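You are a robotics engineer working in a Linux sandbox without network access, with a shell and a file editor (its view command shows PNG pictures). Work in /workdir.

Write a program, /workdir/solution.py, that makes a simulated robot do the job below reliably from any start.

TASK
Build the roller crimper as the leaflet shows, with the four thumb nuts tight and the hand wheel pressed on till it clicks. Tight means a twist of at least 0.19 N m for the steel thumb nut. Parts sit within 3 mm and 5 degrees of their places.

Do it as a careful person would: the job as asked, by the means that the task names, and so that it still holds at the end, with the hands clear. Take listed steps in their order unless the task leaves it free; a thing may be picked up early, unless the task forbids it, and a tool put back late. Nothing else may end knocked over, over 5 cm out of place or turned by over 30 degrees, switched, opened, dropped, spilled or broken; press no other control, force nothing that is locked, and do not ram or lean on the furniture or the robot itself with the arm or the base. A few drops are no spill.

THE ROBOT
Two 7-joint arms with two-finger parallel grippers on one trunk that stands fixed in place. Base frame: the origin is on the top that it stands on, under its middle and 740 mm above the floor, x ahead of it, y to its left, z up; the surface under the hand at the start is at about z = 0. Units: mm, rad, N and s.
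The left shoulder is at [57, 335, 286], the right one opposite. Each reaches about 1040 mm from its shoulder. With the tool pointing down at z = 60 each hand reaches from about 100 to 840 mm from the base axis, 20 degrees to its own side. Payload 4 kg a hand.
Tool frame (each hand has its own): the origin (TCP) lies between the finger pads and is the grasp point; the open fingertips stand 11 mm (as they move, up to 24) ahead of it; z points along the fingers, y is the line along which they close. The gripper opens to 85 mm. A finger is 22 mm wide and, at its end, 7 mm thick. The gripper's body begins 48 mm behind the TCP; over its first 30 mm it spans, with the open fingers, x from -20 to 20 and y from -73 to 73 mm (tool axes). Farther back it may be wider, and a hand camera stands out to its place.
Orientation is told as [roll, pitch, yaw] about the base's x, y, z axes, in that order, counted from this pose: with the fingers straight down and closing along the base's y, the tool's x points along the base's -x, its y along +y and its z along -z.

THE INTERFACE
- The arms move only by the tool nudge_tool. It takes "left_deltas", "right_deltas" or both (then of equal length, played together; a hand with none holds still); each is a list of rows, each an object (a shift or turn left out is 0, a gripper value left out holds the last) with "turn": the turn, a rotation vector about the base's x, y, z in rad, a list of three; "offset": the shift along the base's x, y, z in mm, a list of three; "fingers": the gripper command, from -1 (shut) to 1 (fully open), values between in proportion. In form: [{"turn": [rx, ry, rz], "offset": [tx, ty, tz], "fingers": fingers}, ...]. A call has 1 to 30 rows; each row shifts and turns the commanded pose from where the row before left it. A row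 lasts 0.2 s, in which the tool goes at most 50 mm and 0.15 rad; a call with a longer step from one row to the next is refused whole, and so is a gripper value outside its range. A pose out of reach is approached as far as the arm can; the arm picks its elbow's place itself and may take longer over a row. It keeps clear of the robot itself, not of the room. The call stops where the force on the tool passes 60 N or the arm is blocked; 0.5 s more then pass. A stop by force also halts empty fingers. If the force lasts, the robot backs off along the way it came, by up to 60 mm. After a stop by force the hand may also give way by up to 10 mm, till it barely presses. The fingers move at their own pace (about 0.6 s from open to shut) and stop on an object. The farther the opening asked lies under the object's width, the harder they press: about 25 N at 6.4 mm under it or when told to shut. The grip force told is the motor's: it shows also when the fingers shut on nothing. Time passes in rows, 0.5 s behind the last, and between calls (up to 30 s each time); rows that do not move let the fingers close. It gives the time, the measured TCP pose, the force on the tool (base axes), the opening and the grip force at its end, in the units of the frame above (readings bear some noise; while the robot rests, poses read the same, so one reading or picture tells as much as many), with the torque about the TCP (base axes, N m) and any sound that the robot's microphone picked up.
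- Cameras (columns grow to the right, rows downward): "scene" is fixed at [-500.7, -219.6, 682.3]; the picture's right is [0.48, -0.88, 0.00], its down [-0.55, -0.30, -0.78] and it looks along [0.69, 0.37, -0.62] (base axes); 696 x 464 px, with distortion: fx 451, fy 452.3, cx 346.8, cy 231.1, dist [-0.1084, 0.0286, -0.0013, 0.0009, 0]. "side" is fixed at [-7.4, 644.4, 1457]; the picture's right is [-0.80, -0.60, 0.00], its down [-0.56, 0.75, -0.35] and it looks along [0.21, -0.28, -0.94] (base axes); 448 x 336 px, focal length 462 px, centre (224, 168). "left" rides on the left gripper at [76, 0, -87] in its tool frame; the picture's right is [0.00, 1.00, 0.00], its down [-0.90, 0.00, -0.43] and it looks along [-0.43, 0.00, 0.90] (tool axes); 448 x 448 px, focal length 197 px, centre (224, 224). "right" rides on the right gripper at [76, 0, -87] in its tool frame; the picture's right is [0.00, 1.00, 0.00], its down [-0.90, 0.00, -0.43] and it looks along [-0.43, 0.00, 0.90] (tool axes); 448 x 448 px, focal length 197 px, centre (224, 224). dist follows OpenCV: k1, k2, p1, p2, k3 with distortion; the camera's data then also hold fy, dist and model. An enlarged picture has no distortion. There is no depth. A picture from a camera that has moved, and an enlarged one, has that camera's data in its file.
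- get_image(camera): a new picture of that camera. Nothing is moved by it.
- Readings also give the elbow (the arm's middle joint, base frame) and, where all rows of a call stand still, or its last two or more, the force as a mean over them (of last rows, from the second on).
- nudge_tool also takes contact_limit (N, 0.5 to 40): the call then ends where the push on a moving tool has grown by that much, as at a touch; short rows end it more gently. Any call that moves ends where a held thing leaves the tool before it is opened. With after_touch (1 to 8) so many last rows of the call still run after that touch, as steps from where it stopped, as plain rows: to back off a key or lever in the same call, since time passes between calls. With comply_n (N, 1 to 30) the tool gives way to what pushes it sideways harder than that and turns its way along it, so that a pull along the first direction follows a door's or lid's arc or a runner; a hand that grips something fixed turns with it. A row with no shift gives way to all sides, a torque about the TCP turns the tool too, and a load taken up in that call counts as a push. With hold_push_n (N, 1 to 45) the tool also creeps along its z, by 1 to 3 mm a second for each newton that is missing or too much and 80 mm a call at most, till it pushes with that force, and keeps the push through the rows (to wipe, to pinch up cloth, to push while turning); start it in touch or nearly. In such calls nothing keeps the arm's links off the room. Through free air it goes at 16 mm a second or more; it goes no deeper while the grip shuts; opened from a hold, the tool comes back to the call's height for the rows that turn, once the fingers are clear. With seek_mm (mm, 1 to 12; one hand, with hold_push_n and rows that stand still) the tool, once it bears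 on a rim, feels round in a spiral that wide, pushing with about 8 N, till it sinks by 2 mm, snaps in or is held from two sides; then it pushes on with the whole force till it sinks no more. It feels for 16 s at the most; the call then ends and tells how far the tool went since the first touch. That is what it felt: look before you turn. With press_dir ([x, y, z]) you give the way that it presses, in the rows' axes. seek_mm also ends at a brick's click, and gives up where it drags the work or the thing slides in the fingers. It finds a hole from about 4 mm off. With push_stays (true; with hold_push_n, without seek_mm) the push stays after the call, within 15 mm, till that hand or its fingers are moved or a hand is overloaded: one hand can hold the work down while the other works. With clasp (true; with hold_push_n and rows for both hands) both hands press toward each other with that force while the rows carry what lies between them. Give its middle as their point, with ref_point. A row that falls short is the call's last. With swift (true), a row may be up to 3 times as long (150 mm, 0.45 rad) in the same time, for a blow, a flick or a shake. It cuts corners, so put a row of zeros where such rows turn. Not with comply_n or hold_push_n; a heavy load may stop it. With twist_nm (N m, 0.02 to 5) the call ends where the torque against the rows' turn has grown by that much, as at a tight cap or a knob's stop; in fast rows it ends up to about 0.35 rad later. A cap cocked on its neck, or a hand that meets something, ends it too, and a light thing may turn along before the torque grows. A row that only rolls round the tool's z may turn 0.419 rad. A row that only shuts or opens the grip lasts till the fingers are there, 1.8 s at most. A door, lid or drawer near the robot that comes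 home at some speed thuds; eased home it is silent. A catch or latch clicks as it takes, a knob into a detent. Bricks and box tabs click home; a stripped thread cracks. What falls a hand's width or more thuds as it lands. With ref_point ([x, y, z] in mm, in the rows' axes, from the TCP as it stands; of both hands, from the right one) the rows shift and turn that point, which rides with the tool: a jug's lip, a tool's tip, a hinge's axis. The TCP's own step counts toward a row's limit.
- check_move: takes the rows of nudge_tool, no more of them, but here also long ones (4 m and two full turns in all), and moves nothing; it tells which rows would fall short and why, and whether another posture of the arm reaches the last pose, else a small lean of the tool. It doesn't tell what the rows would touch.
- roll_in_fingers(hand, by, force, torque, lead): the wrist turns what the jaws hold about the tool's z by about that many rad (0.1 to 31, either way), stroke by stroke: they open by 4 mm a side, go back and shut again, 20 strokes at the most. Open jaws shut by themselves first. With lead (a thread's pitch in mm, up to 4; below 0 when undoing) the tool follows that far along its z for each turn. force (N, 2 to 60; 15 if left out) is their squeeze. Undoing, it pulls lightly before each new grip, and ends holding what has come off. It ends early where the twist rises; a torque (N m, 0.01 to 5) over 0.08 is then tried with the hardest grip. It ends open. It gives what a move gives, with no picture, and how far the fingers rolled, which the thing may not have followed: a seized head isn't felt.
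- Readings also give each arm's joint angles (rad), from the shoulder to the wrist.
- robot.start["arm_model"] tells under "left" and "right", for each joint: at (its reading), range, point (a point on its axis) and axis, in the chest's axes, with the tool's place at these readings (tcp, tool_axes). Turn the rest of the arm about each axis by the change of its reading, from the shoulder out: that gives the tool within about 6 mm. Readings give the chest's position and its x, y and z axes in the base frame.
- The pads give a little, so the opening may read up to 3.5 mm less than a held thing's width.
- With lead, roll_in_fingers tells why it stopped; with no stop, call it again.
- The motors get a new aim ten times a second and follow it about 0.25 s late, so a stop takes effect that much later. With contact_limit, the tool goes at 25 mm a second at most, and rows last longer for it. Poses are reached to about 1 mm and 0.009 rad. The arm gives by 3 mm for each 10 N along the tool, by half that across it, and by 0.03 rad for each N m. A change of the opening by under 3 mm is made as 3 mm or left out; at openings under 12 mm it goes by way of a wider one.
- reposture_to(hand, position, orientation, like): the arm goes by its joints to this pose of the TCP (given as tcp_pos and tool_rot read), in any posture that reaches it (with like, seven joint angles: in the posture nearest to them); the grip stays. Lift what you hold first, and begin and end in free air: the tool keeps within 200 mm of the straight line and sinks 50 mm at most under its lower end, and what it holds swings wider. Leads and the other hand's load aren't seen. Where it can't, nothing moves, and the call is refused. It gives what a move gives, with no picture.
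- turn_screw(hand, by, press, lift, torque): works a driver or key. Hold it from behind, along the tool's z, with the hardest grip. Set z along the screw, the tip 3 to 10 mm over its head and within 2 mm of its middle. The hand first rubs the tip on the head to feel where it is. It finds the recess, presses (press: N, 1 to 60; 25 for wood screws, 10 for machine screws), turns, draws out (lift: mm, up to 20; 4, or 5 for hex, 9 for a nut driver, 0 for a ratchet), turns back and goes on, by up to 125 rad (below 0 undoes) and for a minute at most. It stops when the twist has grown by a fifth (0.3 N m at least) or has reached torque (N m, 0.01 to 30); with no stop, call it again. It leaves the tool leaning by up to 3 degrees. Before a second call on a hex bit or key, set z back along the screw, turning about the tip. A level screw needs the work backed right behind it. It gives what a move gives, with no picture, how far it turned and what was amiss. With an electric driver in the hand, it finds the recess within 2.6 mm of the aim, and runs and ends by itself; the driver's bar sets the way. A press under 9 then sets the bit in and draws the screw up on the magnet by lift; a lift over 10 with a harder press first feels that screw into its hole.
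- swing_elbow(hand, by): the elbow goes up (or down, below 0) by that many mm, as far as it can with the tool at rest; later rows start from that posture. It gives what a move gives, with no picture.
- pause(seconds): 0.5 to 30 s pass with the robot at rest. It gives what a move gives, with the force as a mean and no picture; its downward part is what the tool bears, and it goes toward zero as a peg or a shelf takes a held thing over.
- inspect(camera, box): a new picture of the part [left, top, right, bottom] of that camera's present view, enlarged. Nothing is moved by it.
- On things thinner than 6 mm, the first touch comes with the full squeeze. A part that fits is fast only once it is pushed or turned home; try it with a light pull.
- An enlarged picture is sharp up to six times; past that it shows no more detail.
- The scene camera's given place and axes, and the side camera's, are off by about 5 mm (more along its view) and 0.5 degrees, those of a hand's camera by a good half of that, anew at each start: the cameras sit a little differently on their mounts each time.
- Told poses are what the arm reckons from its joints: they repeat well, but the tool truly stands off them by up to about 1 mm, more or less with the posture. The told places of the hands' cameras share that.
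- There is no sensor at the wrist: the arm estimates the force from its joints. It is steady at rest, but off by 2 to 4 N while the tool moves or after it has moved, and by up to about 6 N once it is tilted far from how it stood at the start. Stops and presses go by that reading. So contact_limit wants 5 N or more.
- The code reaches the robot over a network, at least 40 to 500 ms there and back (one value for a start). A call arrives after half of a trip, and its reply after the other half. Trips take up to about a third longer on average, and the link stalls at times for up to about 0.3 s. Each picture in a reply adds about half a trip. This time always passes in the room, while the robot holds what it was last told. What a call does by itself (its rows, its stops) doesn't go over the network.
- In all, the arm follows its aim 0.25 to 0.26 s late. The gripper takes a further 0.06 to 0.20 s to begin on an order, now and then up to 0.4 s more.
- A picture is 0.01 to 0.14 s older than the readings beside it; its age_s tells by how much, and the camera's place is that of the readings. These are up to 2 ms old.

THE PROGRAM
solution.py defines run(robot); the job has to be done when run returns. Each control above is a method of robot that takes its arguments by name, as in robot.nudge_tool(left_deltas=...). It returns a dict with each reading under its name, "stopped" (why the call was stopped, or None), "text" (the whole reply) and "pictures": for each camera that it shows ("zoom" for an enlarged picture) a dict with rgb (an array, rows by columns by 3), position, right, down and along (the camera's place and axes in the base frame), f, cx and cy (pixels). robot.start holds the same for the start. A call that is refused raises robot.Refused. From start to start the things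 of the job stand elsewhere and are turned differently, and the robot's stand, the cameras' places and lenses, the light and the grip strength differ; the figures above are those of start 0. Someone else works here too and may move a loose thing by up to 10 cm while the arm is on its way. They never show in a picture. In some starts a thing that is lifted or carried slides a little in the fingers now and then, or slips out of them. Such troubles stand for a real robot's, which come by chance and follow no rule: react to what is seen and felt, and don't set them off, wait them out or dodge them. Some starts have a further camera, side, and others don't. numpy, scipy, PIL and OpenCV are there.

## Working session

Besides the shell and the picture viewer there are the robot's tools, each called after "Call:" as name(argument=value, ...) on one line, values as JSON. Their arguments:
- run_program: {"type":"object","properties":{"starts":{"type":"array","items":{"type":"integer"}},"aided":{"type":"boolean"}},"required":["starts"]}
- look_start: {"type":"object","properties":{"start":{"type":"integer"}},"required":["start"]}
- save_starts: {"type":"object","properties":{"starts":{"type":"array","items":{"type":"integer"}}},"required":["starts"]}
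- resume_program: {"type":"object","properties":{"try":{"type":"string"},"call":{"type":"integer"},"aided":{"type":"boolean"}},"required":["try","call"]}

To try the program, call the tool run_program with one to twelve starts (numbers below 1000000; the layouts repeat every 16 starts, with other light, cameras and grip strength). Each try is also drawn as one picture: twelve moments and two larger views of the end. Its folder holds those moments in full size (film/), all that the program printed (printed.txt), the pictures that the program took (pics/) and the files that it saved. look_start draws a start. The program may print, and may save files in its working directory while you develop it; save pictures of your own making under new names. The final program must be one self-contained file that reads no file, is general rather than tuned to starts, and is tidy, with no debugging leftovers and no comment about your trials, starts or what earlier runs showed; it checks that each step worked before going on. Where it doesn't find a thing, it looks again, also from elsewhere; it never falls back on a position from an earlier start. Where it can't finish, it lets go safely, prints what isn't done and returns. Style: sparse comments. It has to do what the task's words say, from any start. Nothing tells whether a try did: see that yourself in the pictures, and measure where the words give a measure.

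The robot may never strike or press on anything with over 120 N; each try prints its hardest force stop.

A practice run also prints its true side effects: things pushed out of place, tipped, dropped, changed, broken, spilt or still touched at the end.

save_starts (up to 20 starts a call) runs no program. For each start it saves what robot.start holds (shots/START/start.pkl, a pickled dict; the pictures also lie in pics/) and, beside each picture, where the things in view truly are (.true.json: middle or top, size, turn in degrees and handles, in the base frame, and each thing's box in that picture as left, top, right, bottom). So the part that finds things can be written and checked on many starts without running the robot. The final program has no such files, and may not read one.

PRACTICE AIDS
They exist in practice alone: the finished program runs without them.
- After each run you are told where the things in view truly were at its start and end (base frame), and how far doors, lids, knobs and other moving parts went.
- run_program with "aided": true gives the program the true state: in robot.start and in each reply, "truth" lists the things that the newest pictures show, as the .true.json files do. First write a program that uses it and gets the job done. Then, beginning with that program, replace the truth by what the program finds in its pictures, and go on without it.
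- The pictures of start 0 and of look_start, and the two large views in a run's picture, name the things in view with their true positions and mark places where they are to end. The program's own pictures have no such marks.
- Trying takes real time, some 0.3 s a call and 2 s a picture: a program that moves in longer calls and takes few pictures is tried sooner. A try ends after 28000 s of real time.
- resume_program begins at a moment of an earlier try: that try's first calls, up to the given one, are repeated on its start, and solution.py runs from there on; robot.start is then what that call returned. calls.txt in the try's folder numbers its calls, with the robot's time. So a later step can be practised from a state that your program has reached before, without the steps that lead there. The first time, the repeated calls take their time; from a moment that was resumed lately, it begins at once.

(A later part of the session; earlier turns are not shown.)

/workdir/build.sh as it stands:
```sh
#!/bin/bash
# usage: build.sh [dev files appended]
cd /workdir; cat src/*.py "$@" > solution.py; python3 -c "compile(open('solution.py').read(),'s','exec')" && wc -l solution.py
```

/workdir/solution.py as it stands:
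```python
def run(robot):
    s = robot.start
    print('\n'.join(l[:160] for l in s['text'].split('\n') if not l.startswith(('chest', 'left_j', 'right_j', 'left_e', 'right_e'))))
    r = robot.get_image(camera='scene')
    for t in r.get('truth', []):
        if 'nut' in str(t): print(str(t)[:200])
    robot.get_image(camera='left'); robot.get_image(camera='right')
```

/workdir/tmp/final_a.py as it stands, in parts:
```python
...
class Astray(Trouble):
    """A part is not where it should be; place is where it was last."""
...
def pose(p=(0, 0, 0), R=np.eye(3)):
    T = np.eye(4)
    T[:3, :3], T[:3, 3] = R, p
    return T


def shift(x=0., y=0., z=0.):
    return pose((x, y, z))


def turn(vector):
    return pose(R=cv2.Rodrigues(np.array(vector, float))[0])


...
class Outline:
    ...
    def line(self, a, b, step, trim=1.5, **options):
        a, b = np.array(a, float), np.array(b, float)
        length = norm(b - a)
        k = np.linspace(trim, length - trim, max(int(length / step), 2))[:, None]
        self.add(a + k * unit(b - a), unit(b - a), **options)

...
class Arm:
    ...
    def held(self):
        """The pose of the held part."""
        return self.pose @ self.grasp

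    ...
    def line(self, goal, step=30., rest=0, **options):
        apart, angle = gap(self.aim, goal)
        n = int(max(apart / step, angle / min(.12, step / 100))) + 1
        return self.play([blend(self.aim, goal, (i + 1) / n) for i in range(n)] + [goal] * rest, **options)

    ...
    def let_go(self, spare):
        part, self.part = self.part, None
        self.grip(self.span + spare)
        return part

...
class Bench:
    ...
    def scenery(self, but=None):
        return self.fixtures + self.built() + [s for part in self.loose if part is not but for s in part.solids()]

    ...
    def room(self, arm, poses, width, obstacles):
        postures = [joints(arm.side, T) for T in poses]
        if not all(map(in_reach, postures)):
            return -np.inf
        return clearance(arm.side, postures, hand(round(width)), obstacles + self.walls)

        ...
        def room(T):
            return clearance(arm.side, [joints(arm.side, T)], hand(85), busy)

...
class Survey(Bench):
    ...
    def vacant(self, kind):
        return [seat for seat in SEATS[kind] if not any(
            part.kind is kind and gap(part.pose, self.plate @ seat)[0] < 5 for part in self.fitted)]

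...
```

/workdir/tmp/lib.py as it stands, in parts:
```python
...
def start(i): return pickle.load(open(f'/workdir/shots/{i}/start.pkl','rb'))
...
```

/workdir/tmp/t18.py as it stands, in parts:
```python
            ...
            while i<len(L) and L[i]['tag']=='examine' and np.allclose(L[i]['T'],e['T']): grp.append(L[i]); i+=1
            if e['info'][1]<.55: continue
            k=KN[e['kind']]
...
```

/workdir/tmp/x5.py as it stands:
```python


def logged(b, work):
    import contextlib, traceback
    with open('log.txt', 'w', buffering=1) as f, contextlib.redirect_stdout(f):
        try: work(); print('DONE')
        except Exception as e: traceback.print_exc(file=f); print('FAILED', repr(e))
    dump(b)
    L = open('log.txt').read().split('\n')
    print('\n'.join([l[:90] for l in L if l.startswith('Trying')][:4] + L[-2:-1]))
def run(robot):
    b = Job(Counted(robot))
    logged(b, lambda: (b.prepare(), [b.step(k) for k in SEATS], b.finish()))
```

View /workdir/tmp/a.png

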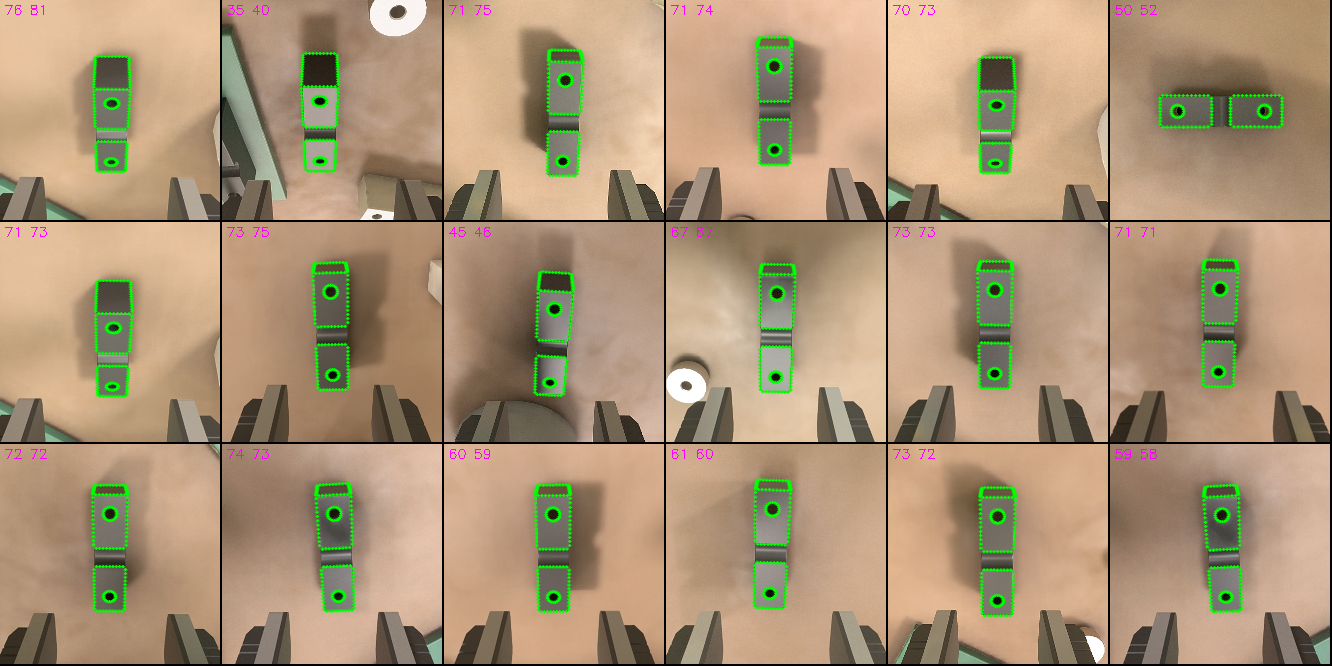

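```bash
cd /workdir && sed -i "s/if e\['info'\]\[1\]<.55: continue/if next(x for x in e['info'] if isinstance(x,float))<.55: continue/" tmp/t18.py && python3 tmp/t18.py
```

```text
32 [0.02 0.04 0.04 0.05 0.05 0.05 0.06 0.06 0.06 0.07 0.07 0.07 0.07 0.07 0.08 0.08 0.08 0.08 0.09 0.1  0.11 0.11 0.12 0.12 0.12 0.13 0.14 0.14 0.14 0.14 0.14 0.15]
026_start4 lower bearing block [0. 0. 1.]
040_start112 lower bearing block [ 0. -0.  1.]
026_start4 lower bearing block [-1.   -0.04 -0.02]
035_start61 lower bearing block [0. 0. 1.]
029_start0 lower bearing block [-0.  0.  1.]
040_start121 lower bearing block [ 0. -0.  1.]
026_start5 lower bearing block [-0.  0.  1.]
034_start4 lower bearing block [-0. -0.  1.]
```

View /workdir/tmp/a.png

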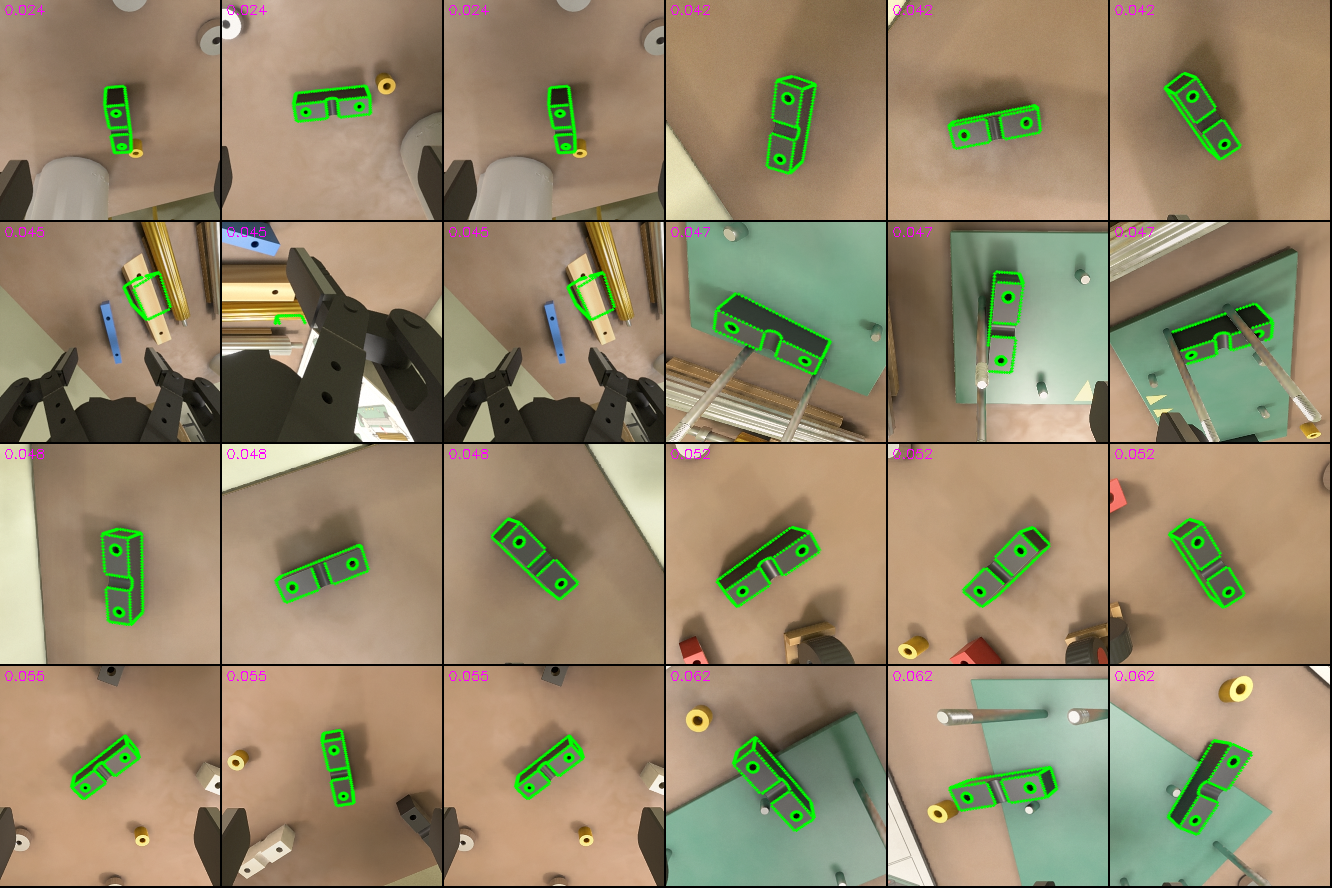

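```bash
cd /workdir && cat > tmp/drop2.py <<'E'


_deliver = Job.deliver
def _dropping(self, arm, seat, spin):
    kind = arm.part.kind
    done = self.__dict__.setdefault('done', set())
    key = (kind.name, len(self.vacant(kind)))
    if kind is not NUT or key in done:
        return _deliver(self, arm, seat, spin)
    done.add(key)
    rng = np.random.default_rng(int(abs(self.robot.start['left_tcp_pos'][0] * 10)) + key[1])
    T = shift(z=-25) @ arm.aim @ turn(np.r_[rng.uniform(-.6, .6), rng.uniform(-.7, .7), 0])
    if self.room(arm, [T], 60, self.scenery()) > 10: arm.line(T)
    print('HARNESS lets go', kind.name, arm.held[:3, 3])
    arm.let_go(14)
    raise Astray('let go ' + kind.name, arm.held[:3, 3])
Job.deliver = _dropping
_ewu = either_way_up
def either_way_up(view, found, spread):
    best = _ewu(view, found, spread)
    if best is not found: print('FLIPPED', found.pose[2, :3], found.share, best.share)
    return best
E
./build.sh tmp/dbg.py tmp/x5.py tmp/drop2.py
```

```text
2244 solution.py
```

Call:
run_program(starts=[116,120,112,121])

```text
start 116: the program ran to its end; ended at 4672 s after 1915 calls; force stops 0; side effects: crimp nut2 on the floor; picture: runs/043_start116/film.png
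truly, at the start (base frame, mm): lower bearing block middle [132.0, -208.0, 13.0], turned -21.0 degrees; lower bearing block middle [196.0, 63.0, 13.0], turned 57.0 degrees; plain roller middle [377.0, 340.0, 23.0], turned -90.0 degrees; double bearing block middle [548.0, -314.0, 15.0], turned 39.0 degrees; double bearing block middle [582.0, -186.0, 15.0], turned -47.0 degrees; drive roller middle [422.0, 434.0, 23.0], turned -88.0 degrees; bearing cap middle [483.0, -231.0, 14.0], turned -178.0 degrees; bearing cap middle [189.0, -59.0, 14.0], turned 50.0 degrees; spring bush middle [496.0, 106.0, 8.0], turned -47.0 degrees; spring bush middle [345.0, -154.0, 8.0], turned 69.0 degrees; spring bush middle [165.0, -306.0, 8.0], turned -150.0 degrees; spring bush middle [299.0, -96.0, 8.0], turned 161.0 degrees; feed table middle [368.0, 492.0, 20.0], turned 0.0 degrees; depth stop middle [351.0, 598.0, 26.0], turned -18.0 degrees; steel thumb nut middle [376.0, -43.0, 7.0], turned -153.0 degrees; steel thumb nut middle [243.0, -147.0, 7.0], turned 136.0 degrees
truly, at the end (base frame, mm): lower bearing block middle [368.0, 272.0, 23.0], turned 90.0 degrees; lower bearing block middle [368.0, 27.0, 23.0], turned -90.0 degrees; plain roller middle [368.0, 150.0, 36.0], turned -180.0 degrees; double bearing block middle [368.0, 273.0, 51.0], turned 90.0 degrees; double bearing block middle [367.0, 27.0, 51.0], turned -90.0 degrees; drive roller middle [368.0, 140.0, 66.0], turned 180.0 degrees; bearing cap middle [368.0, 28.0, 80.0], turned 90.0 degrees; bearing cap middle [368.0, 272.0, 80.0], turned 90.0 degrees; spring bush middle [343.0, 28.0, 102.0], turned -37.0 degrees; spring bush middle [393.0, 272.0, 102.0], turned 90.0 degrees; spring bush middle [343.0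, 272.0, 102.0], turned -164.0 degrees; spring bush middle [392.0, 28.0, 102.0], turned 170.0 degrees; feed table middle [368.0, 492.0, 20.0], turned 0.0 degrees; depth stop middle [351.0, 598.0, 26.0], turned -18.0 degrees; steel thumb nut middle [343.0, 272.0, 117.0], turned 173.0 degrees; steel thumb nut middle [393.0, 272.0, 117.0], turned -96.0 degrees
Trying again: the double bearing block slipped out of the fingers.
Trying again: the spring bush could not be picked up where it lay.
Trying again: let go thumb nut.
Trying again: the thumb nut slipped out of the fingers.
FAILED Trouble('the thumb nut could not be fitted')

start 120: the program ran to its end; ended at 3475 s after 1222 calls; force stops 0; side effects: none; picture: runs/043_start120/film.png
truly, at the start (base frame, mm): lower bearing block middle [82.0, -123.0, 13.0], turned -118.0 degrees; lower bearing block middle [340.0, -191.0, 13.0], turned 153.0 degrees; plain roller middle [209.0, 98.0, 23.0], turned -83.0 degrees; double bearing block middle [156.0, -601.0, 15.0], turned -85.0 degrees; double bearing block middle [318.0, -322.0, 15.0], turned -133.0 degrees; drive roller middle [261.0, 190.0, 23.0], turned -93.0 degrees; bearing cap middle [428.0, -576.0, 14.0], turned -82.0 degrees; bearing cap middle [326.0, -508.0, 14.0], turned 31.0 degrees; spring bush middle [388.0, -345.0, 8.0], turned -14.0 degrees; spring bush middle [97.0, -534.0, 8.0], turned -24.0 degrees; spring bush middle [-66.0, -371.0, 8.0], turned -91.0 degrees; spring bush middle [358.0, -427.0, 8.0], turned 16.0 degrees; feed table middle [224.0, 258.0, 20.0], turned -179.0 degrees; depth stop middle [201.0, 392.0, 26.0], turned -178.0 degrees; steel thumb nut middle [160.0, -421.0, 7.0], turned -138.0 degrees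; steel thumb nut middle [96.0, -247.0, 7.0], turned -127.0 degrees
truly, at the end (base frame, mm): lower bearing block middle [218.0, -223.0, 23.0], turned -90.0 degrees; lower bearing block middle [218.0, 22.0, 23.0], turned -90.0 degrees; plain roller middle [218.0, -100.0, 36.0], turned 0.0 degrees; double bearing block middle [218.0, -223.0, 51.0], turned -90.0 degrees; double bearing block middle [218.0, 22.0, 51.0], turned -90.0 degrees; drive roller middle [218.0, -111.0, 66.0], turned -180.0 degrees; bearing cap middle [218.0, 22.0, 80.0], turned -90.0 degrees; bearing cap middle [218.0, -222.0, 80.0], turned 90.0 degrees; spring bush middle [243.0, 21.0, 102.0], turned -23.0 degrees; spring bush middle [243.0, -222.0, 102.0], turned 87.0 degrees; spring bush middle [193.0, -222.0, 102.0], turned 79.0 degrees; spring bush middle [193.0, 22.0, 102.0], turned 105.0 degrees; feed table middle [163.0, -101.0, 30.0], turned -90.0 degrees; depth stop middle [263.0, -101.0, 36.0], turned -90.0 degrees; steel thumb nut middle [243.0, -222.0, 117.0], turned 40.0 degrees; steel thumb nut middle [193.0, 22.0, 117.0], turned 100.0 degrees
Trying again: the bearing cap slipped out of the fingers.
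Trying again: let go thumb nut.
Trying again: let go thumb nut.
Trying again: let go thumb nut.
DONE

start 112: the program ran to its end; ended at 3119 s after 964 calls; force stops 0; side effects: crimp nut3 on the floor; picture: runs/043_start112/film.png
truly, at the start (base frame, mm): lower bearing block middle [84.0, 67.0, 13.0], turned 91.0 degrees; lower bearing block middle [289.0, -310.0, 13.0], turned -86.0 degrees; plain roller middle [482.0, 266.0, 23.0], turned -135.0 degrees; double bearing block middle [210.0, -29.0, 15.0], turned -49.0 degrees; double bearing block middle [181.0, 153.0, 15.0], turned 70.0 degrees; drive roller middle [585.0, 280.0, 23.0], turned -133.0 degrees; bearing cap middle [484.0, 67.0, 14.0], turned 143.0 degrees; bearing cap middle [56.0, -150.0, 14.0], turned -1.0 degrees; spring bush middle [22.0, 163.0, 8.0], turned -7.0 degrees; spring bush middle [37.0, -245.0, 8.0], turned 126.0 degrees; spring bush middle [-53.0, -183.0, 8.0], turned -48.0 degrees; spring bush middle [95.0, -37.0, 8.0], turned -28.0 degrees; feed table middle [475.0, 500.0, 20.0], turned -133.0 degrees; depth stop middle [732.0, 396.0, 26.0], turned 54.0 degrees; steel thumb nut middle [-96.0, 0.0, 7.0], turned -41.0 degrees; steel thumb nut middle [-72.0, 105.0, 7.0], turned -161.0 degrees
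truly, at the end (base frame, mm): lower bearing block middle [452.0, 216.0, 23.0], turned -135.0 degrees; lower bearing block middle [279.0, 42.0, 23.0], turned 45.0 degrees; plain roller middle [366.0, 129.0, 36.0], turned -45.0 degrees; double bearing block middle [279.0, 42.0, 51.0], turned 45.0 degrees; double bearing block middle [453.0, 216.0, 51.0], turned 45.0 degrees; drive roller middle [359.0, 122.0, 66.0], turned 135.0 degrees; bearing cap middle [453.0, 215.0, 80.0], turned -135.0 degrees; bearing cap middle [280.0, 42.0, 80.0], turned 45.0 degrees; spring bush middle [470.0, 197.0, 102.0], turned -122.0 degrees; spring bush middle [435.0, 233.0, 102.0], turned -122.0 degrees; spring bush middle [298.0, 25.0, 102.0], turned 37.0 degrees; spring bush middle [263.0, 60.0, 102.0], turned -17.0 degrees; feed table middle [475.0, 500.0, 20.0], turned -133.0 degrees; depth stop middle [732.0, 396.0, 26.0], turned 54.0 degrees; steel thumb nut middle [262.0, 60.0, 117.0], turned 5.0 degrees; steel thumb nut middle [298.0, 25.0, 117.0], turned 174.0 degrees
Trying again: the bearing cap slipped out of the fingers.
Trying again: the bearing cap slipped out of the fingers.
Trying again: the spring bush slipped out of the fingers.
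Trying again: the spring bush slipped out of the fingers.
FAILED Trouble('the thumb nut could not be fitted')

start 121: the program ran to its end; ended at 1215 s after 493 calls; force stops 0; side effects: none; picture: runs/043_start121/film.png
truly, at the start (base frame, mm): lower bearing block middle [297.0, -382.0, 13.0], turned -154.0 degrees; lower bearing block middle [445.0, -266.0, 13.0], turned -140.0 degrees; plain roller middle [288.0, 351.0, 23.0], turned -94.0 degrees; double bearing block middle [219.0, 12.0, 15.0], turned -104.0 degrees; double bearing block middle [484.0, 77.0, 15.0], turned 164.0 degrees; drive roller middle [388.0, 421.0, 23.0], turned -90.0 degrees; bearing cap middle [192.0, -219.0, 14.0], turned -8.0 degrees; bearing cap middle [313.0, -169.0, 14.0], turned 117.0 degrees; spring bush middle [341.0, -100.0, 8.0], turned 47.0 degrees; spring bush middle [291.0, -78.0, 8.0], turned -3.0 degrees; spring bush middle [627.0, -204.0, 8.0], turned -126.0 degrees; spring bush middle [388.0, -344.0, 8.0], turned -166.0 degrees; feed table middle [495.0, 480.0, 20.0], turned -4.0 degrees; depth stop middle [522.0, 601.0, 26.0], turned 6.0 degrees; steel thumb nut middle [164.0, -322.0, 7.0], turned 81.0 degrees; steel thumb nut middle [336.0, -39.0, 7.0], turned 159.0 degrees
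truly, at the end (base frame, mm): lower bearing block middle [367.0, 27.0, 23.0], turned -90.0 degrees; lower bearing block middle [367.0, 273.0, 23.0], turned -90.0 degrees; plain roller middle [368.0, 150.0, 35.0], turned -180.0 degrees; double bearing block middle [367.0, 273.0, 51.0], turned -90.0 degrees; double bearing block middle [368.0, 27.0, 51.0], turned 90.0 degrees; drive roller middle [368.0, 140.0, 65.0], turned -180.0 degrees; bearing cap middle [368.0, 272.0, 80.0], turned -90.0 degrees; bearing cap middle [368.0, 28.0, 80.0], turned 90.0 degrees; spring bush middle [393.0, 28.0, 102.0], turned 58.0 degrees; spring bush middle [393.0, 272.0, 102.0], turned 49.0 degrees; spring bush middle [738.0, -286.0, 7.0], turned -140.0 degrees; spring bush middle [343.0, 28.0, 102.0], turned -114.0 degrees; feed table middle [495.0, 480.0, 20.0], turned -4.0 degrees; depth stop middle [522.0, 601.0, 26.0], turned 6.0 degrees; steel thumb nut middle [164.0, -322.0, 7.0], turned 81.0 degrees; steel thumb nut middle [336.0, -39.0, 7.0], turned 159.0 degrees
Trying again: the lower bearing block could not be picked up where it lay.
Trying again: the bearing cap slipped out of the fingers.
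Trying again: the spring bush slipped out of the fingers.
Trying again: the spring bush is not found.
FAILED Trouble('the spring bush could not be fitted')
```

```bash
cd /workdir && for s in 116 112 120; do echo == $s; grep -n "HARNESS\|Trying\|FLIPPED\|^plan thumb\|held up" runs/043_start$s/log.txt | cut -c1-150 | tail -32; done; echo; grep -n "spring bush slipped" -B12 -A60 runs/043_start121/log.txt | cut -c1-170
```

```text
== 116
304:HARNESS lets go thumb nut [380.1  -48.22  65.62]
305:Trying again: let go thumb nut.
314:plan thumb nut right [ 424. -113.    6.] 0.03 0.6 47.0 turn True [ -9.   9. -21.]
321:plan thumb nut right [ 421. -100.   12.] 0.9 0.45 39.0 turn True [-11.  11.  15.]
328:plan thumb nut right [197.   1.  12.] 0.03 0.6 47.0 turn True [-11.  11.  18.]
333:Trying again: the thumb nut slipped out of the fingers.
347:plan thumb nut right [ 523. -190.    7.] 0.01 0.0 47.0 lift True [ 0.  0. 19.]
358:plan thumb nut left [ 282. -214.    7.] 0.03 0.0 47.0 lift True [ 0.  0. 19.]
361:HARNESS lets go thumb nut [ 281.36 -214.51   64.  ]
362:Trying again: let go thumb nut.
371:plan thumb nut left [ 282. -213.    7.] 0.1 0.0 47.0 lift True [ 0. -0. 19.]
383:plan thumb nut left [ 29. 847.   7.] 2.76 0.4 47.0 lift True [-2. -3. 22.]
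385:Trying again: the thumb nut could not be picked up where it lay.
466:plan thumb nut left [-23. 801.  13.] 6.16 0.0 47.0 lift False [14. -0.  0.]
468:Trying again: the thumb nut could not be picked up where it lay.
551:plan thumb nut left [264. 849.  13.] 4.75 0.6 47.0 turn True [-15.   0.  18.]
553:Trying again: the thumb nut could not be picked up where it lay.
627:Trying again: the thumb nut is not found.
701:plan thumb nut left [327. 835.  13.] 7.25 0.2 36.0 lift False [16.  2.  0.]
702:FLIPPED [ 1. -0.  0.] 0.14888224800427752 0.14485441398620605
704:Trying again: the thumb nut could not be picked up where it lay.
779:plan thumb nut left [324. 774.  13.] 1.03 0.45 47.0 turn True [-16.   0.  15.]
781:Trying again: the thumb nut could not be picked up where it lay.
869:plan thumb nut left [-28. 785.  13.] 6.04 0.0 47.0 lift False [14. -0. -0.]
870:FLIPPED [ 1. -0.  0.] 0.24762625479445438 0.3786245862067033
872:Trying again: the thumb nut could not be picked up where it lay.
938:plan thumb nut left [253. 850.  17.] 2.6 0.3 47.0 lift True [ 1. -2. 22.]
940:Trying again: the thumb nut could not be picked up where it lay.
1024:plan thumb nut left [176. 832.  13.] 8.78 0.0 36.0 lift False [15.  0.  0.]
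1026:Trying again: the thumb nut could not be picked up where it lay.
1108:plan thumb nut left [119. 806.  12.] 6.3 0.0 36.0 lift False [15. -0.  0.]
1110:Trying again: the thumb nut could not be picked up where it lay.
== 112
264:plan thumb nut right [ 177. -112.    7.] 0.01 0.6 39.0 turn True [ -3.  12. -21.]
270:plan thumb nut right [137. 118.  12.] 6.09 0.0 36.0 lift False [-4. 14.  0.]
272:Trying again: the thumb nut could not be picked up where it lay.
281:plan thumb nut right [144.  93.  12.] 6.09 0.0 36.0 lift False [-15.  -0.   0.]
288:plan thumb nut left [207. -59.  12.] 0.59 0.45 47.0 turn True [-16.  -0.  15.]
295:plan thumb nut left [189.  -6.  12.] 0.48 0.45 47.0 turn True [-16.  -0.  15.]
302:plan thumb nut left [189.  -6.  12.] 4.48 0.45 47.0 turn True [-16.  -0.  15.]
309:plan thumb nut left [260. -42.  12.] 0.45 0.45 47.0 turn True [-16.  -0.  15.]
316:plan thumb nut right [260. -42.  12.] 0.87 0.45 47.0 turn True [-16.  -0.  15.]
320:Trying again: the thumb nut slipped out of the fingers.
330:plan thumb nut left [253.  16.  12.] 10.26 0.6 28.0 lift False [-17.  12.   0.]
337:plan thumb nut left [260. -42.  12.] 0.11 0.6 47.0 turn True [-13.   9.  18.]
344:plan thumb nut left [225.  -6.  12.] 0.0 0.6 47.0 turn True [-13.   9.  18.]
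351:plan thumb nut right [225.  -6.  12.] 1.38 0.45 47.0 turn True [-13.   9.  15.]
358:plan thumb nut right [207. -59.  12.] 0.03 0.6 39.0 turn True [-13.   9.  18.]
365:plan thumb nut left [ 300. -177.    7.] 0.08 0.0 47.0 lift True [ 0.  0. 19.]
377:plan thumb nut right [225. 312.   7.] 0.73 0.1 47.0 lift True [-1. -1. 20.]
380:HARNESS lets go thumb nut [236.14 330.08  69.09]
381:Trying again: let go thumb nut.
400:plan thumb nut right [-75. 106.   7.] 1.38 0.2 47.0 lift True [ 1.  1. 21.]
411:plan thumb nut left [ 229. -208.    7.] 2.44 0.0 47.0 lift True [ 3. -5. 19.]
413:Trying again: the thumb nut could not be picked up where it lay.
454:Trying again: the thumb nut is not found.
456:plan thumb nut right [-96.  -0.   7.] 12.96 0.8 47.0 lift False [ 9. -0. 20.]
463:plan thumb nut left [172. -59.   7.] 0.02 0.0 47.0 lift True [ 0.  0. 19.]
466:HARNESS lets go thumb nut [173.58 -67.34  65.96]
467:Trying again: let go thumb nut.
479:plan thumb nut left [ 272. -120.   12.] 0.53 0.45 47.0 turn True [-16.   0.  15.]
486:plan thumb nut left [260. -42.  12.] 4.45 0.45 47.0 turn True [-16.   0.  15.]
493:plan thumb nut right [260. -42.  12.] 4.87 0.45 47.0 turn True [-16.   0.  15.]
500:plan thumb nut right [207. -59.  12.] 4.3 0.6 39.0 turn True [-15.   0.  18.]
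507:plan thumb nut right [ 83. 135.   7.] 0.23 0.0 47.0 lift True [ 0.  0. 19.]
== 120
90:Trying again: the bearing cap slipped out of the fingers.
145:plan thumb nut right [ 437. -365.    7.] 0.75 0.1 47.0 lift True [ 0. -1. 20.]
148:HARNESS lets go thumb nut [ 440.39 -373.14   64.53]
149:Trying again: let go thumb nut.
158:plan thumb nut right [ 440. -373.    7.] 0.84 0.1 47.0 lift True [ 0.  1. 20.]
172:plan thumb nut left [ 143. -291.    7.] 2.44 0.3 47.0 lift True [ 2.  1. 22.]
175:HARNESS lets go thumb nut [ 168.34 -284.21   89.  ]
176:Trying again: let go thumb nut.
185:plan thumb nut left [  90. -246.    7.] 2.75 0.4 47.0 lift True [ 3.  3. 22.]
196:plan thumb nut left [ 157. -421.    7.] 3.81 0.4 47.0 lift True [ 3.  3. 22.]
199:HARNESS lets go thumb nut [ 181.31 -396.4    89.4 ]
200:Trying again: let go thumb nut.
216:plan thumb nut right [ 392. -476.   13.] 6.11 0.0 47.0 lift False [14.  0. -0.]
223:plan thumb nut left [411. 206.  12.] 0.17 0.6 47.0 turn True [15.  0. 18.]
228:Trying again: the thumb nut slipped out of the fingers.
297:plan thumb nut left [347. 311.   7.] 0.51 0.45 47.0 turn True [ -7.   7. -21.]
299:Trying again: the thumb nut could not be picked up where it lay.
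363:plan thumb nut left [347. 311.   7.] 0.52 0.45 47.0 turn True [ -3.   9. -21.]
366:plan thumb nut left [347. 311.   7.] 0.52 0.45 47.0 turn True [ -5.   8. -21.]
370:Trying again: the thumb nut slipped out of the fingers.
445:plan thumb nut left [313. 339.   8.] 1.02 0.1 39.0 lift True [ 1. -0. 20.]
456:plan thumb nut left [ 168. -283.    7.] 5.66 0.1 33.0 lift True [ 1.  0. 20.]
459:HARNESS lets go thumb nut [ 176.59 -281.     89.02]
460:Trying again: let go thumb nut.
469:plan thumb nut left [ 176. -280.    7.] 5.45 0.2 33.0 lift True [ 1.  1. 21.]
489:Trying again: the hand wheel could not be picked up where it lay.
595:Trying again: the left arm finds no free way.
597:Trying again: the left arm finds no free way.

176-   fitted 70 0.82 0.89 [0.82 0.89 0.  ]
177-   shut 727.4 err [ 0.6 -0.4 -0.9] [2. 5. 4.] z 26.4 F [ 0.4 -1.1 -0.1] w 15.2  
178-   in hand 71 0.69 [0.88 0.38 0.09] [ 0.29 -0.2  -0.  ]
179-   slid 72 0.69 [0.92 0.31 0.19] [ 1.85 -1.59  0.  ]
180-   plate 73 0.95 [-1.23  0.51] [-0.27]
181-   insert 0.0 0.0 left [-0.39 -0.52 -0.12] 739.2 err [-0.2 -0.6  0.4] [-8. -2. -4.] z 120.2 F [ 0.2 -0.9  2.8] w 15.2  
182-   confirm 74 0.74 [-0.61  0.58  0.48] [ 1.79 -0.3  -0.  ]
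183-## spring bush call 308 t 742.0
184-plan spring bush right [ 628. -206.    8.] 1.98 0.0 38.0 lift True [ 0.  0. 19.]
185-   fitted 75 0.82 0.99 [-1.33  1.5   0.  ]
186-   shut 759.0 err [ 0.4  0.9 -0.4] [ 1. -5.  0.] z 26.9 F [0.1 1.3 0.5] w 15.6  
187-   STOP 771.1 err [0. 0. 0.] [0. 0. 0.] z 202.9 F [-1.8  0.  -0.3] w 0.0 stopped in row 5 (right hand): the held thing left the tool; the commanded pose is now the me
188:Trying again: the spring bush slipped out of the fingers.
189-## spring bush call 317 t 771.1
190-   overview 76 []
191-   overview 77 []
192-   overview 78 []
193-   overview 79 []
194-   overview 80 []
195-   overview 81 []
196-   overview 82 []
197-   overview 83 [[238.0, 793.0]]
198-   wide 84 [236.37 793.54   7.  ] 0.45
199-   wide 85 [254.04 783.54  21.  ] 0.67
200-   wide 86 [254.04 783.54  21.  ] 0.67
201-   examine 87 spring bush 0.22 [0.3 0.  0. ] [206.36 820.63   7.99] [ 0. -0.  1.] 
202-   examine 88 spring bush 0.22 [0.3 0.  0. ] [206.36 820.63   7.99] [ 0. -0.  1.] 
203-   examine 89 spring bush 0.22 [0.3 0.  0. ] [206.36 820.63   7.99] [ 0. -0.  1.] 
204-   overview 90 []
205-   overview 91 []
206-   overview 92 []
207-   overview 93 []
208-   overview 94 []
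209-   overview 95 []
210-   overview 96 []
211-   overview 97 []
212-   overview 98 []
213-   overview 99 []
214-Trying again: the spring bush is not found.
215-## spring bush call 363 t 886.5
216-   overview 100 []
217-   overview 101 []
218-   overview 102 []
219-   overview 103 []
220-   overview 104 []
221-   overview 105 []
222-   overview 106 []
223-   overview 107 []
224-   overview 108 []
225-   overview 109 []
226-   overview 110 []
227-   overview 111 []
228-   overview 112 []
229-   overview 113 [[225.0, 778.0]]
230-   wide 114 [231.53 775.12  13.  ] 0.3
231-   wide 115 [226.34 777.8    9.  ] 0.82
232-   wide 116 [226.34 777.8    9.  ] 0.86
233-   examine 117 spring bush 0.12 [0.12 0.13 0.13] [247.62 779.94   7.93] [ 1.  0. -0.] 
234-   examine 118 spring bush 0.12 [0.12 0.13 0.13] [247.62 779.94   7.93] [ 1.  0. -0.] 
235-   examine 119 spring bush 0.12 [0.12 0.13 0.13] [247.62 779.94   7.93] [ 1.  0. -0.] 
236-   overview 120 []
237-   overview 121 []
238-   overview 122 []
239-   overview 123 []
240-Trying again: the spring bush is not found.
241-## spring bush call 410 t 1001.8
242-   overview 124 []
243-   overview 125 []
244-   overview 126 []
245-   overview 127 []
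246-   overview 128 []
247-   overview 129 []
248-   overview 130 []
```

View /workdir/runs/043_start121/film.png

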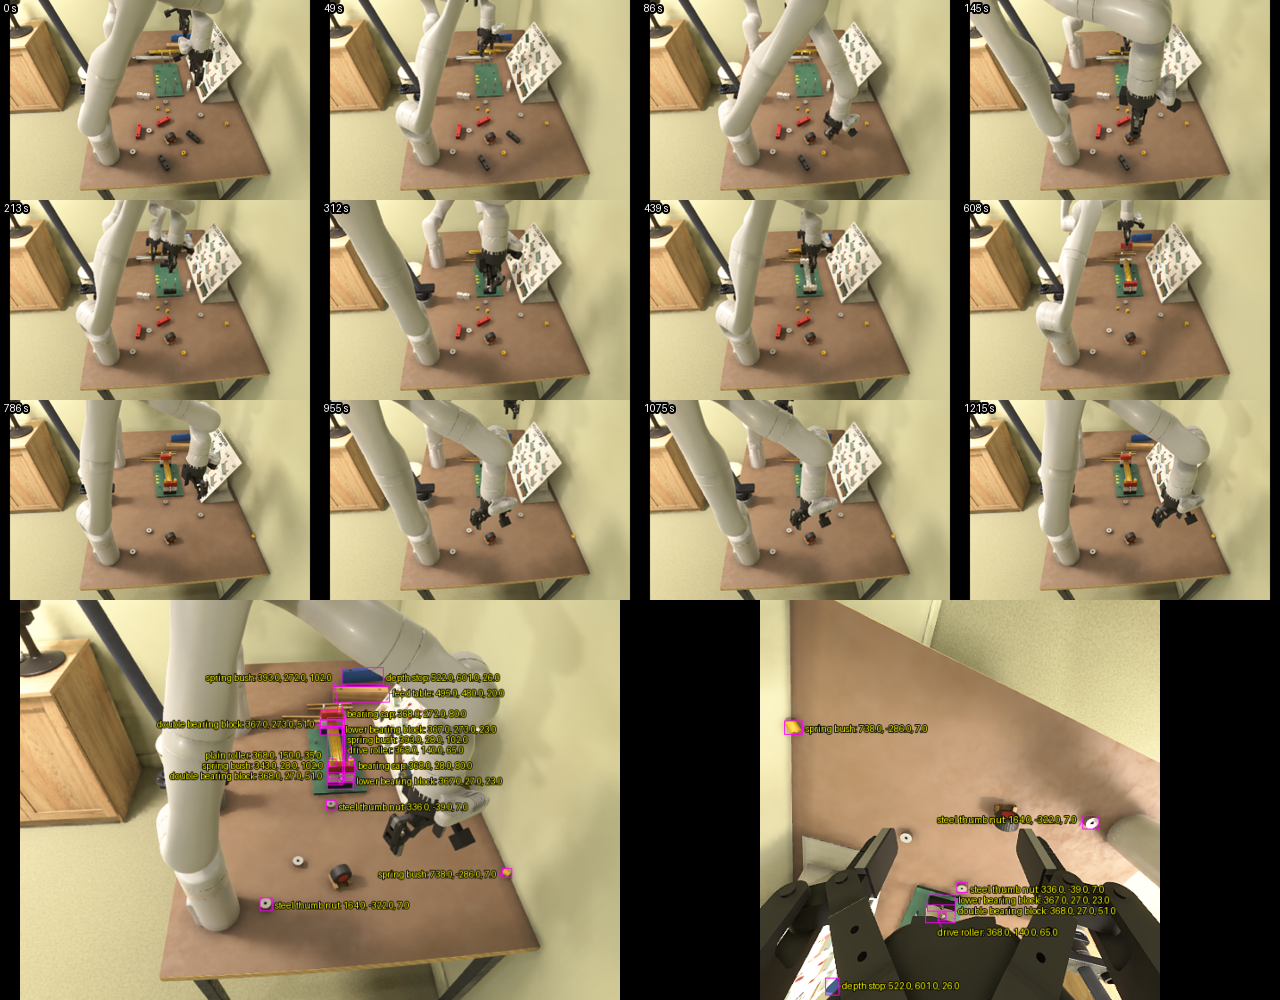

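```bash
cd /workdir && sed -n '281,321p' runs/043_start112/log.txt | cut -c1-150; echo ======; sed -n '216,228p;297,299p;363,370p;586,603p' runs/043_start120/log.txt | cut -c1-170; echo =====; sed -n '314,333p' runs/043_start116/log.txt | cut -c1-150
```

```text
plan thumb nut right [144.  93.  12.] 6.09 0.0 36.0 lift False [-15.  -0.   0.]
   fitted 121 0.94 [] [-0.13  0.27 -0.  ]
   shut 1186.7 err [-1.   0.1  0.4] [ 1. -4. -0.] z 27.5 F [-3.2  0.5  0.6] w 14.1  
pass on [206.98 -59.22  12.5 ] [-1. -0.  0.]
   STOP 1198.8 err [0. 0. 0.] [-0.  0.  0.] z 27.1 F [-2.7 -0.5  2.7] w 14.1 stopped in row 9 (right hand): the force on the tool changed by as much a
   set down -0.5 1198.8 err [0. 0. 0.] [-0.  0.  0.] z 27.1 F [-2.7 -0.5  2.7] w 14.1 stopped in row 9 (right hand): the force on the tool changed by 
## thumb nut call 497 t 1202.0
plan thumb nut left [207. -59.  12.] 0.59 0.45 47.0 turn True [-16.  -0.  15.]
   fitted 122 0.63 [] [-0.56  2.02  0.  ]
   shut 1233.6 err [-0.1  0.5  0.2] [-3.  6.  1.] z 28.5 F [0.  0.1 1.3] w 24.0  
pass on [189.37  -6.17  12.5 ] [-1. -0.  0.]
   STOP 1245.5 err [0. 0. 0.] [ 0.  0. -0.] z 29.5 F [-0.3 -0.2  2.1] w 24.0 stopped in row 9 (left hand): the force on the tool changed by as much as
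   set down 1.0 1245.5 err [0. 0. 0.] [ 0.  0. -0.] z 29.5 F [-0.3 -0.2  2.1] w 24.0 stopped in row 9 (left hand): the force on the tool changed by as
## thumb nut call 511 t 1249.2
plan thumb nut left [189.  -6.  12.] 0.48 0.45 47.0 turn True [-16.  -0.  15.]
   fitted 123 0.62 [] [-0.5  -1.06 -0.  ]
   shut 1269.4 err [ 0.7  1.8 -0.2] [-5. -0.  3.] z 28.1 F [ 0.6 -0.6  0.3] w 24.0  
pass on [189.37  -6.17  12.5 ] [-1. -0.  0.]
   STOP 1279.0 err [0. 0. 0.] [ 0.  0. -0.] z 28.3 F [-1.2 -0.3 -0.2] w 24.0 stopped in row 9 (left hand): the force on the tool changed by as much as
   set down 0.2 1279.0 err [0. 0. 0.] [ 0.  0. -0.] z 28.3 F [-1.2 -0.3 -0.2] w 24.0 stopped in row 9 (left hand): the force on the tool changed by as
## thumb nut call 523 t 1282.2
plan thumb nut left [189.  -6.  12.] 4.48 0.45 47.0 turn True [-16.  -0.  15.]
   fitted 124 0.69 [] [ 0.54  1.35 -0.  ]
   shut 1302.7 err [ 0.2 -0.8 -0.8] [-0.  0. -2.] z 27.5 F [ 0.1 -0.1  0.4] w 24.0  
pass on [260.03 -41.62  12.5 ] [-1. -0.  0.]
   STOP 1316.5 err [0. 0. 0.] [-0. -0.  0.] z 27.6 F [-0.8  1.2  0.4] w 24.0 stopped in row 9 (left hand): the force on the tool changed by as much as
   set down 0.1 1316.5 err [0. 0. 0.] [-0. -0.  0.] z 27.6 F [-0.8  1.2  0.4] w 24.0 stopped in row 9 (left hand): the force on the tool changed by as
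## thumb nut call 536 t 1319.6
plan thumb nut left [260. -42.  12.] 0.45 0.45 47.0 turn True [-16.  -0.  15.]
   fitted 125 0.66 [] [ 0.03 -0.24 -0.  ]
   shut 1340.5 err [ 0.3 -0.3 -0.6] [-0. -3.  7.] z 27.7 F [0.1 0.6 0.3] w 24.0  
pass on [260.03 -41.62  12.5 ] [-1. -0.  0.]
   STOP 1351.6 err [0. 0. 0.] [ 0. -0. -0.] z 27.9 F [-1.3  0.4  0.2] w 24.0 stopped in row 9 (left hand): the force on the tool changed by as much as
   set down 0.2 1351.6 err [0. 0. 0.] [ 0. -0. -0.] z 27.9 F [-1.3  0.4  0.2] w 24.0 stopped in row 9 (left hand): the force on the tool changed by as
## thumb nut call 548 t 1354.7
plan thumb nut right [260. -42.  12.] 0.87 0.45 47.0 turn True [-16.  -0.  15.]
   fitted 126 0.68 [] [-0.67  0.83 -0.  ]
   shut 1385.8 err [0.6 0.5 1.2] [ 4. -2. -4.] z 29.5 F [-2.  -2.5  2. ] w 24.0  
   STOP 1388.3 err [0. 0. 0.] [ 0. -0. -0.] z 107.0 F [-3.2 -1.6  2.2] w 0.0 stopped in row 4 (right hand): the held thing left the tool; the commande
Trying again: the thumb nut slipped out of the fingers.
## thumb nut call 557 t 1388.3
======
plan thumb nut right [ 392. -476.   13.] 6.11 0.0 47.0 lift False [14.  0. -0.]
   fitted 112 0.62 [] [-0.23 -0.35 -0.  ]
   shut 1321.1 err [-0.7 -1.   0.3] [ 1. -5.  6.] z 27.4 F [ 0.2 -0.8  0.9] w 24.5  
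pass on [411.05 206.24  12.5 ] [1. 0. 0.]
   STOP 1343.8 err [0. 0. 0.] [ 0. -0. -0.] z 27.4 F [-0.1 -1.6  0.9] w 24.5 stopped in row 9 (right hand): the force on the tool changed by as much as was asked; the com
   set down 0.2 1343.8 err [0. 0. 0.] [ 0. -0. -0.] z 27.4 F [-0.1 -1.6  0.9] w 24.5 stopped in row 9 (right hand): the force on the tool changed by as much as was asked;
## thumb nut call 431 t 1346.7
plan thumb nut left [411. 206.  12.] 0.17 0.6 47.0 turn True [15.  0. 18.]
   fitted 113 0.59 [] [-2.07  0.04  0.  ]
   shut 1375.3 err [-0.2  0.2  0.7] [ 1.  0. -2.] z 28.6 F [ 0.4 -2.2 -3.2] w 24.8  
pass on [ -36.69 -171.46    7.  ] [0. 0. 1.]
   STOP 1388.5 err [0. 0. 0.] [0. 0. 0.] z 188.3 F [ 0.8 -1.4 -0.1] w 0.0 stopped in row 25 (left hand): the held thing left the tool; the commanded pose is now the measu
Trying again: the thumb nut slipped out of the fingers.
plan thumb nut left [347. 311.   7.] 0.51 0.45 47.0 turn True [ -7.   7. -21.]
   fitted 181 0.57 [] [ 0.5  -0.19  0.  ]
Trying again: the thumb nut could not be picked up where it lay.
plan thumb nut left [347. 311.   7.] 0.52 0.45 47.0 turn True [ -3.   9. -21.]
unwind left [-0.9  -0.07 -0.55  1.81 -0.03  1.39  0.06]
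   fitted 244 0.68 [] [ 0.57 -0.35  0.  ]
plan thumb nut left [347. 311.   7.] 0.52 0.45 47.0 turn True [ -5.   8. -21.]
   fitted 245 0.66 [] [0.   0.07 0.  ]
   shut 1917.6 err [ 0.  0. -0.] [-1. -2.  1.] z 28.7 F [ 0.5 -1.6 -2.4] w 24.8  
   STOP 1919.8 err [0. 0. 0.] [ 0. -0.  0.] z 105.4 F [ 0.  -2.1 -3.4] w 0.0 stopped in row 4 (left hand): the held thing left the tool; the commanded pose is now the mea
Trying again: the thumb nut slipped out of the fingers.
   fitted 425 0.84 0.87 [ 0.12 -1.85 -0.  ]
   shut 3241.5 err [-0.4 -0.4 -0.5] [-0. -7. -2.] z 36.6 F [0.9 0.3 0.6] w 24.0  
pass on [ 61.51 129.14  23.1 ] [ 0. -0.  1.]
   STOP 3255.6 err [0. 0. 0.] [ 0.  0. -0.] z 36.6 F [ 1.  -0.3  1.6] w 23.6 stopped in row 9 (right hand): the force on the tool changed by as much as was asked; the com
   set down -0.0 3255.6 err [0. 0. 0.] [ 0.  0. -0.] z 36.6 F [ 1.  -0.3  1.6] w 23.6 stopped in row 9 (right hand): the force on the tool changed by as much as was asked
## hand wheel call 1127 t 3258.8
plan hand wheel left [ 62. 129.  23.] 2.84 0.3 68.2 lift True [ 2.  0. 14.]
   fitted 426 0.55 0.49 [0.36 2.97 0.  ]
   shut 3275.3 err [ 0.2  0.5 -1.2] [-2.  4. -3.] z 36.0 F [ 1.5 -0.3 -2.1] w 45.6  
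Trying again: the left arm finds no free way.
## hand wheel call 1135 t 3277.8
Trying again: the left arm finds no free way.
## hand wheel call 1135 t 3277.8
pass on [  38.16 -146.01   23.1 ] [0. 0. 1.]
   STOP 3300.6 err [0. 0. 0.] [ 0.  0. -0.] z 35.6 F [-0.1  2.2  0. ] w 45.6 stopped in row 10 (left hand): the force on the tool changed by as much as was asked; the com
   set down -0.4 3300.6 err [0. 0. 0.] [ 0.  0. -0.] z 35.6 F [-0.1  2.2  0. ] w 45.6 stopped in row 10 (left hand): the force on the tool changed by as much as was asked
## hand wheel call 1143 t 3303.5
plan hand wheel left [  38. -146.   23.] 5.81 0.1 68.2 lift True [ 1.  0. 13.]
=====
plan thumb nut right [ 424. -113.    6.] 0.03 0.6 47.0 turn True [ -9.   9. -21.]
   fitted 179 0.63 [] [-0.4  -2.13 -0.  ]
   shut 1452.0 err [-1.2  0.8  0.2] [-4.  2.  4.] z 27.2 F [2.8 0.6 3.2] w 24.0  
pass on [421.45 -99.83  12.5 ] [-0.71  0.71  0.  ]
   STOP 1466.5 err [0. 0. 0.] [ 0.  0. -0.] z 22.8 F [3.4 0.  3.9] w 24.0 stopped in row 10 (right hand): the force on the tool changed by as much as 
   set down -1.5 1466.5 err [0. 0. 0.] [ 0.  0. -0.] z 22.8 F [3.4 0.  3.9] w 24.0 stopped in row 10 (right hand): the force on the tool changed by as
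## thumb nut call 595 t 1469.0
plan thumb nut right [ 421. -100.   12.] 0.9 0.45 39.0 turn True [-11.  11.  15.]
   fitted 180 0.71 [] [ 0.5   0.03 -0.  ]
   shut 1486.8 err [-0.9  0.8  1. ] [ 5. -8.  3.] z 29.3 F [-1.2  0.1  1.4] w 24.0  
pass on [196.94   1.28  12.5 ] [-0.71  0.71 -0.  ]
   STOP 1499.9 err [0. 0. 0.] [0. 0. 0.] z 29.4 F [2.3 0.7 2.6] w 24.0 stopped in row 10 (right hand): the force on the tool changed by as much as was
   set down 0.1 1499.9 err [0. 0. 0.] [0. 0. 0.] z 29.4 F [2.3 0.7 2.6] w 24.0 stopped in row 10 (right hand): the force on the tool changed by as muc
## thumb nut call 608 t 1502.4
plan thumb nut right [197.   1.  12.] 0.03 0.6 47.0 turn True [-11.  11.  18.]
   fitted 181 0.74 [] [-0.6   0.43 -0.  ]
   shut 1517.9 err [ 0.4  0.8 -0.2] [-4. -4.  5.] z 27.7 F [1.7 0.4 2. ] w 24.0  
pass on [421.57 -74.83   7.  ] [0. 0. 1.]
   STOP 1530.2 err [0. 0. 0.] [ 0.  0. -0.] z 101.8 F [ 2.6 -0.2  2.1] w 0.0 stopped in row 25 (right hand): the held thing left the tool; the command
Trying again: the thumb nut slipped out of the fingers.
```

```bash
cd /workdir && python3 - <<'E'
import glob,re,collections
C=collections.defaultdict(lambda:[0,0,0])
for f in sorted(glob.glob('runs/0[2-4]*/log.txt')):
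    if int(f.split('/')[1][:3])<26: continue
    cur=None; shut=False
    for l in open(f):
        m=re.match(r'plan (.*?) (left|right) \[(.*?)\] \S+ (\S+) \S+ (lift|turn|drag) (True|False)',l)
        if m: cur=(m[1],m[5]+('' if m[6]=='True' else '-x')); shut=False
        elif l.startswith('   shut') and cur: C[cur][0]+=1; shut=True
        elif 'slipped' in l and cur and shut: C[cur][1]+=1
for k in sorted(C): print(k,C[k][:2])
E
```

```text
('bearing cap', 'lift') [80, 9]
('bearing cap', 'lift-x') [8, 0]
('bearing cap', 'turn') [9, 0]
('depth stop', 'lift') [35, 2]
('depth stop', 'lift-x') [2, 0]
('depth stop', 'turn') [4, 0]
('double bearing block', 'lift') [86, 2]
('double bearing block', 'lift-x') [7, 1]
('double bearing block', 'turn') [2, 0]
('drive roller', 'drag-x') [25, 0]
('drive roller', 'lift') [42, 1]
('drive roller', 'lift-x') [1, 0]
('feed table', 'lift') [31, 1]
('feed table', 'lift-x') [1, 0]
('feed table', 'turn') [2, 0]
('hand wheel', 'lift') [34, 0]
('hand wheel', 'lift-x') [7, 0]
('lower bearing block', 'lift') [92, 7]
('lower bearing block', 'lift-x') [18, 2]
('lower bearing block', 'turn') [5, 0]
('plain roller', 'lift') [42, 1]
('spring bush', 'lift') [150, 10]
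('spring bush', 'lift-x') [3, 0]
('spring bush', 'turn') [25, 0]
('thumb nut', 'lift') [141, 4]
('thumb nut', 'lift-x') [11, 0]
('thumb nut', 'turn') [26, 5]
```

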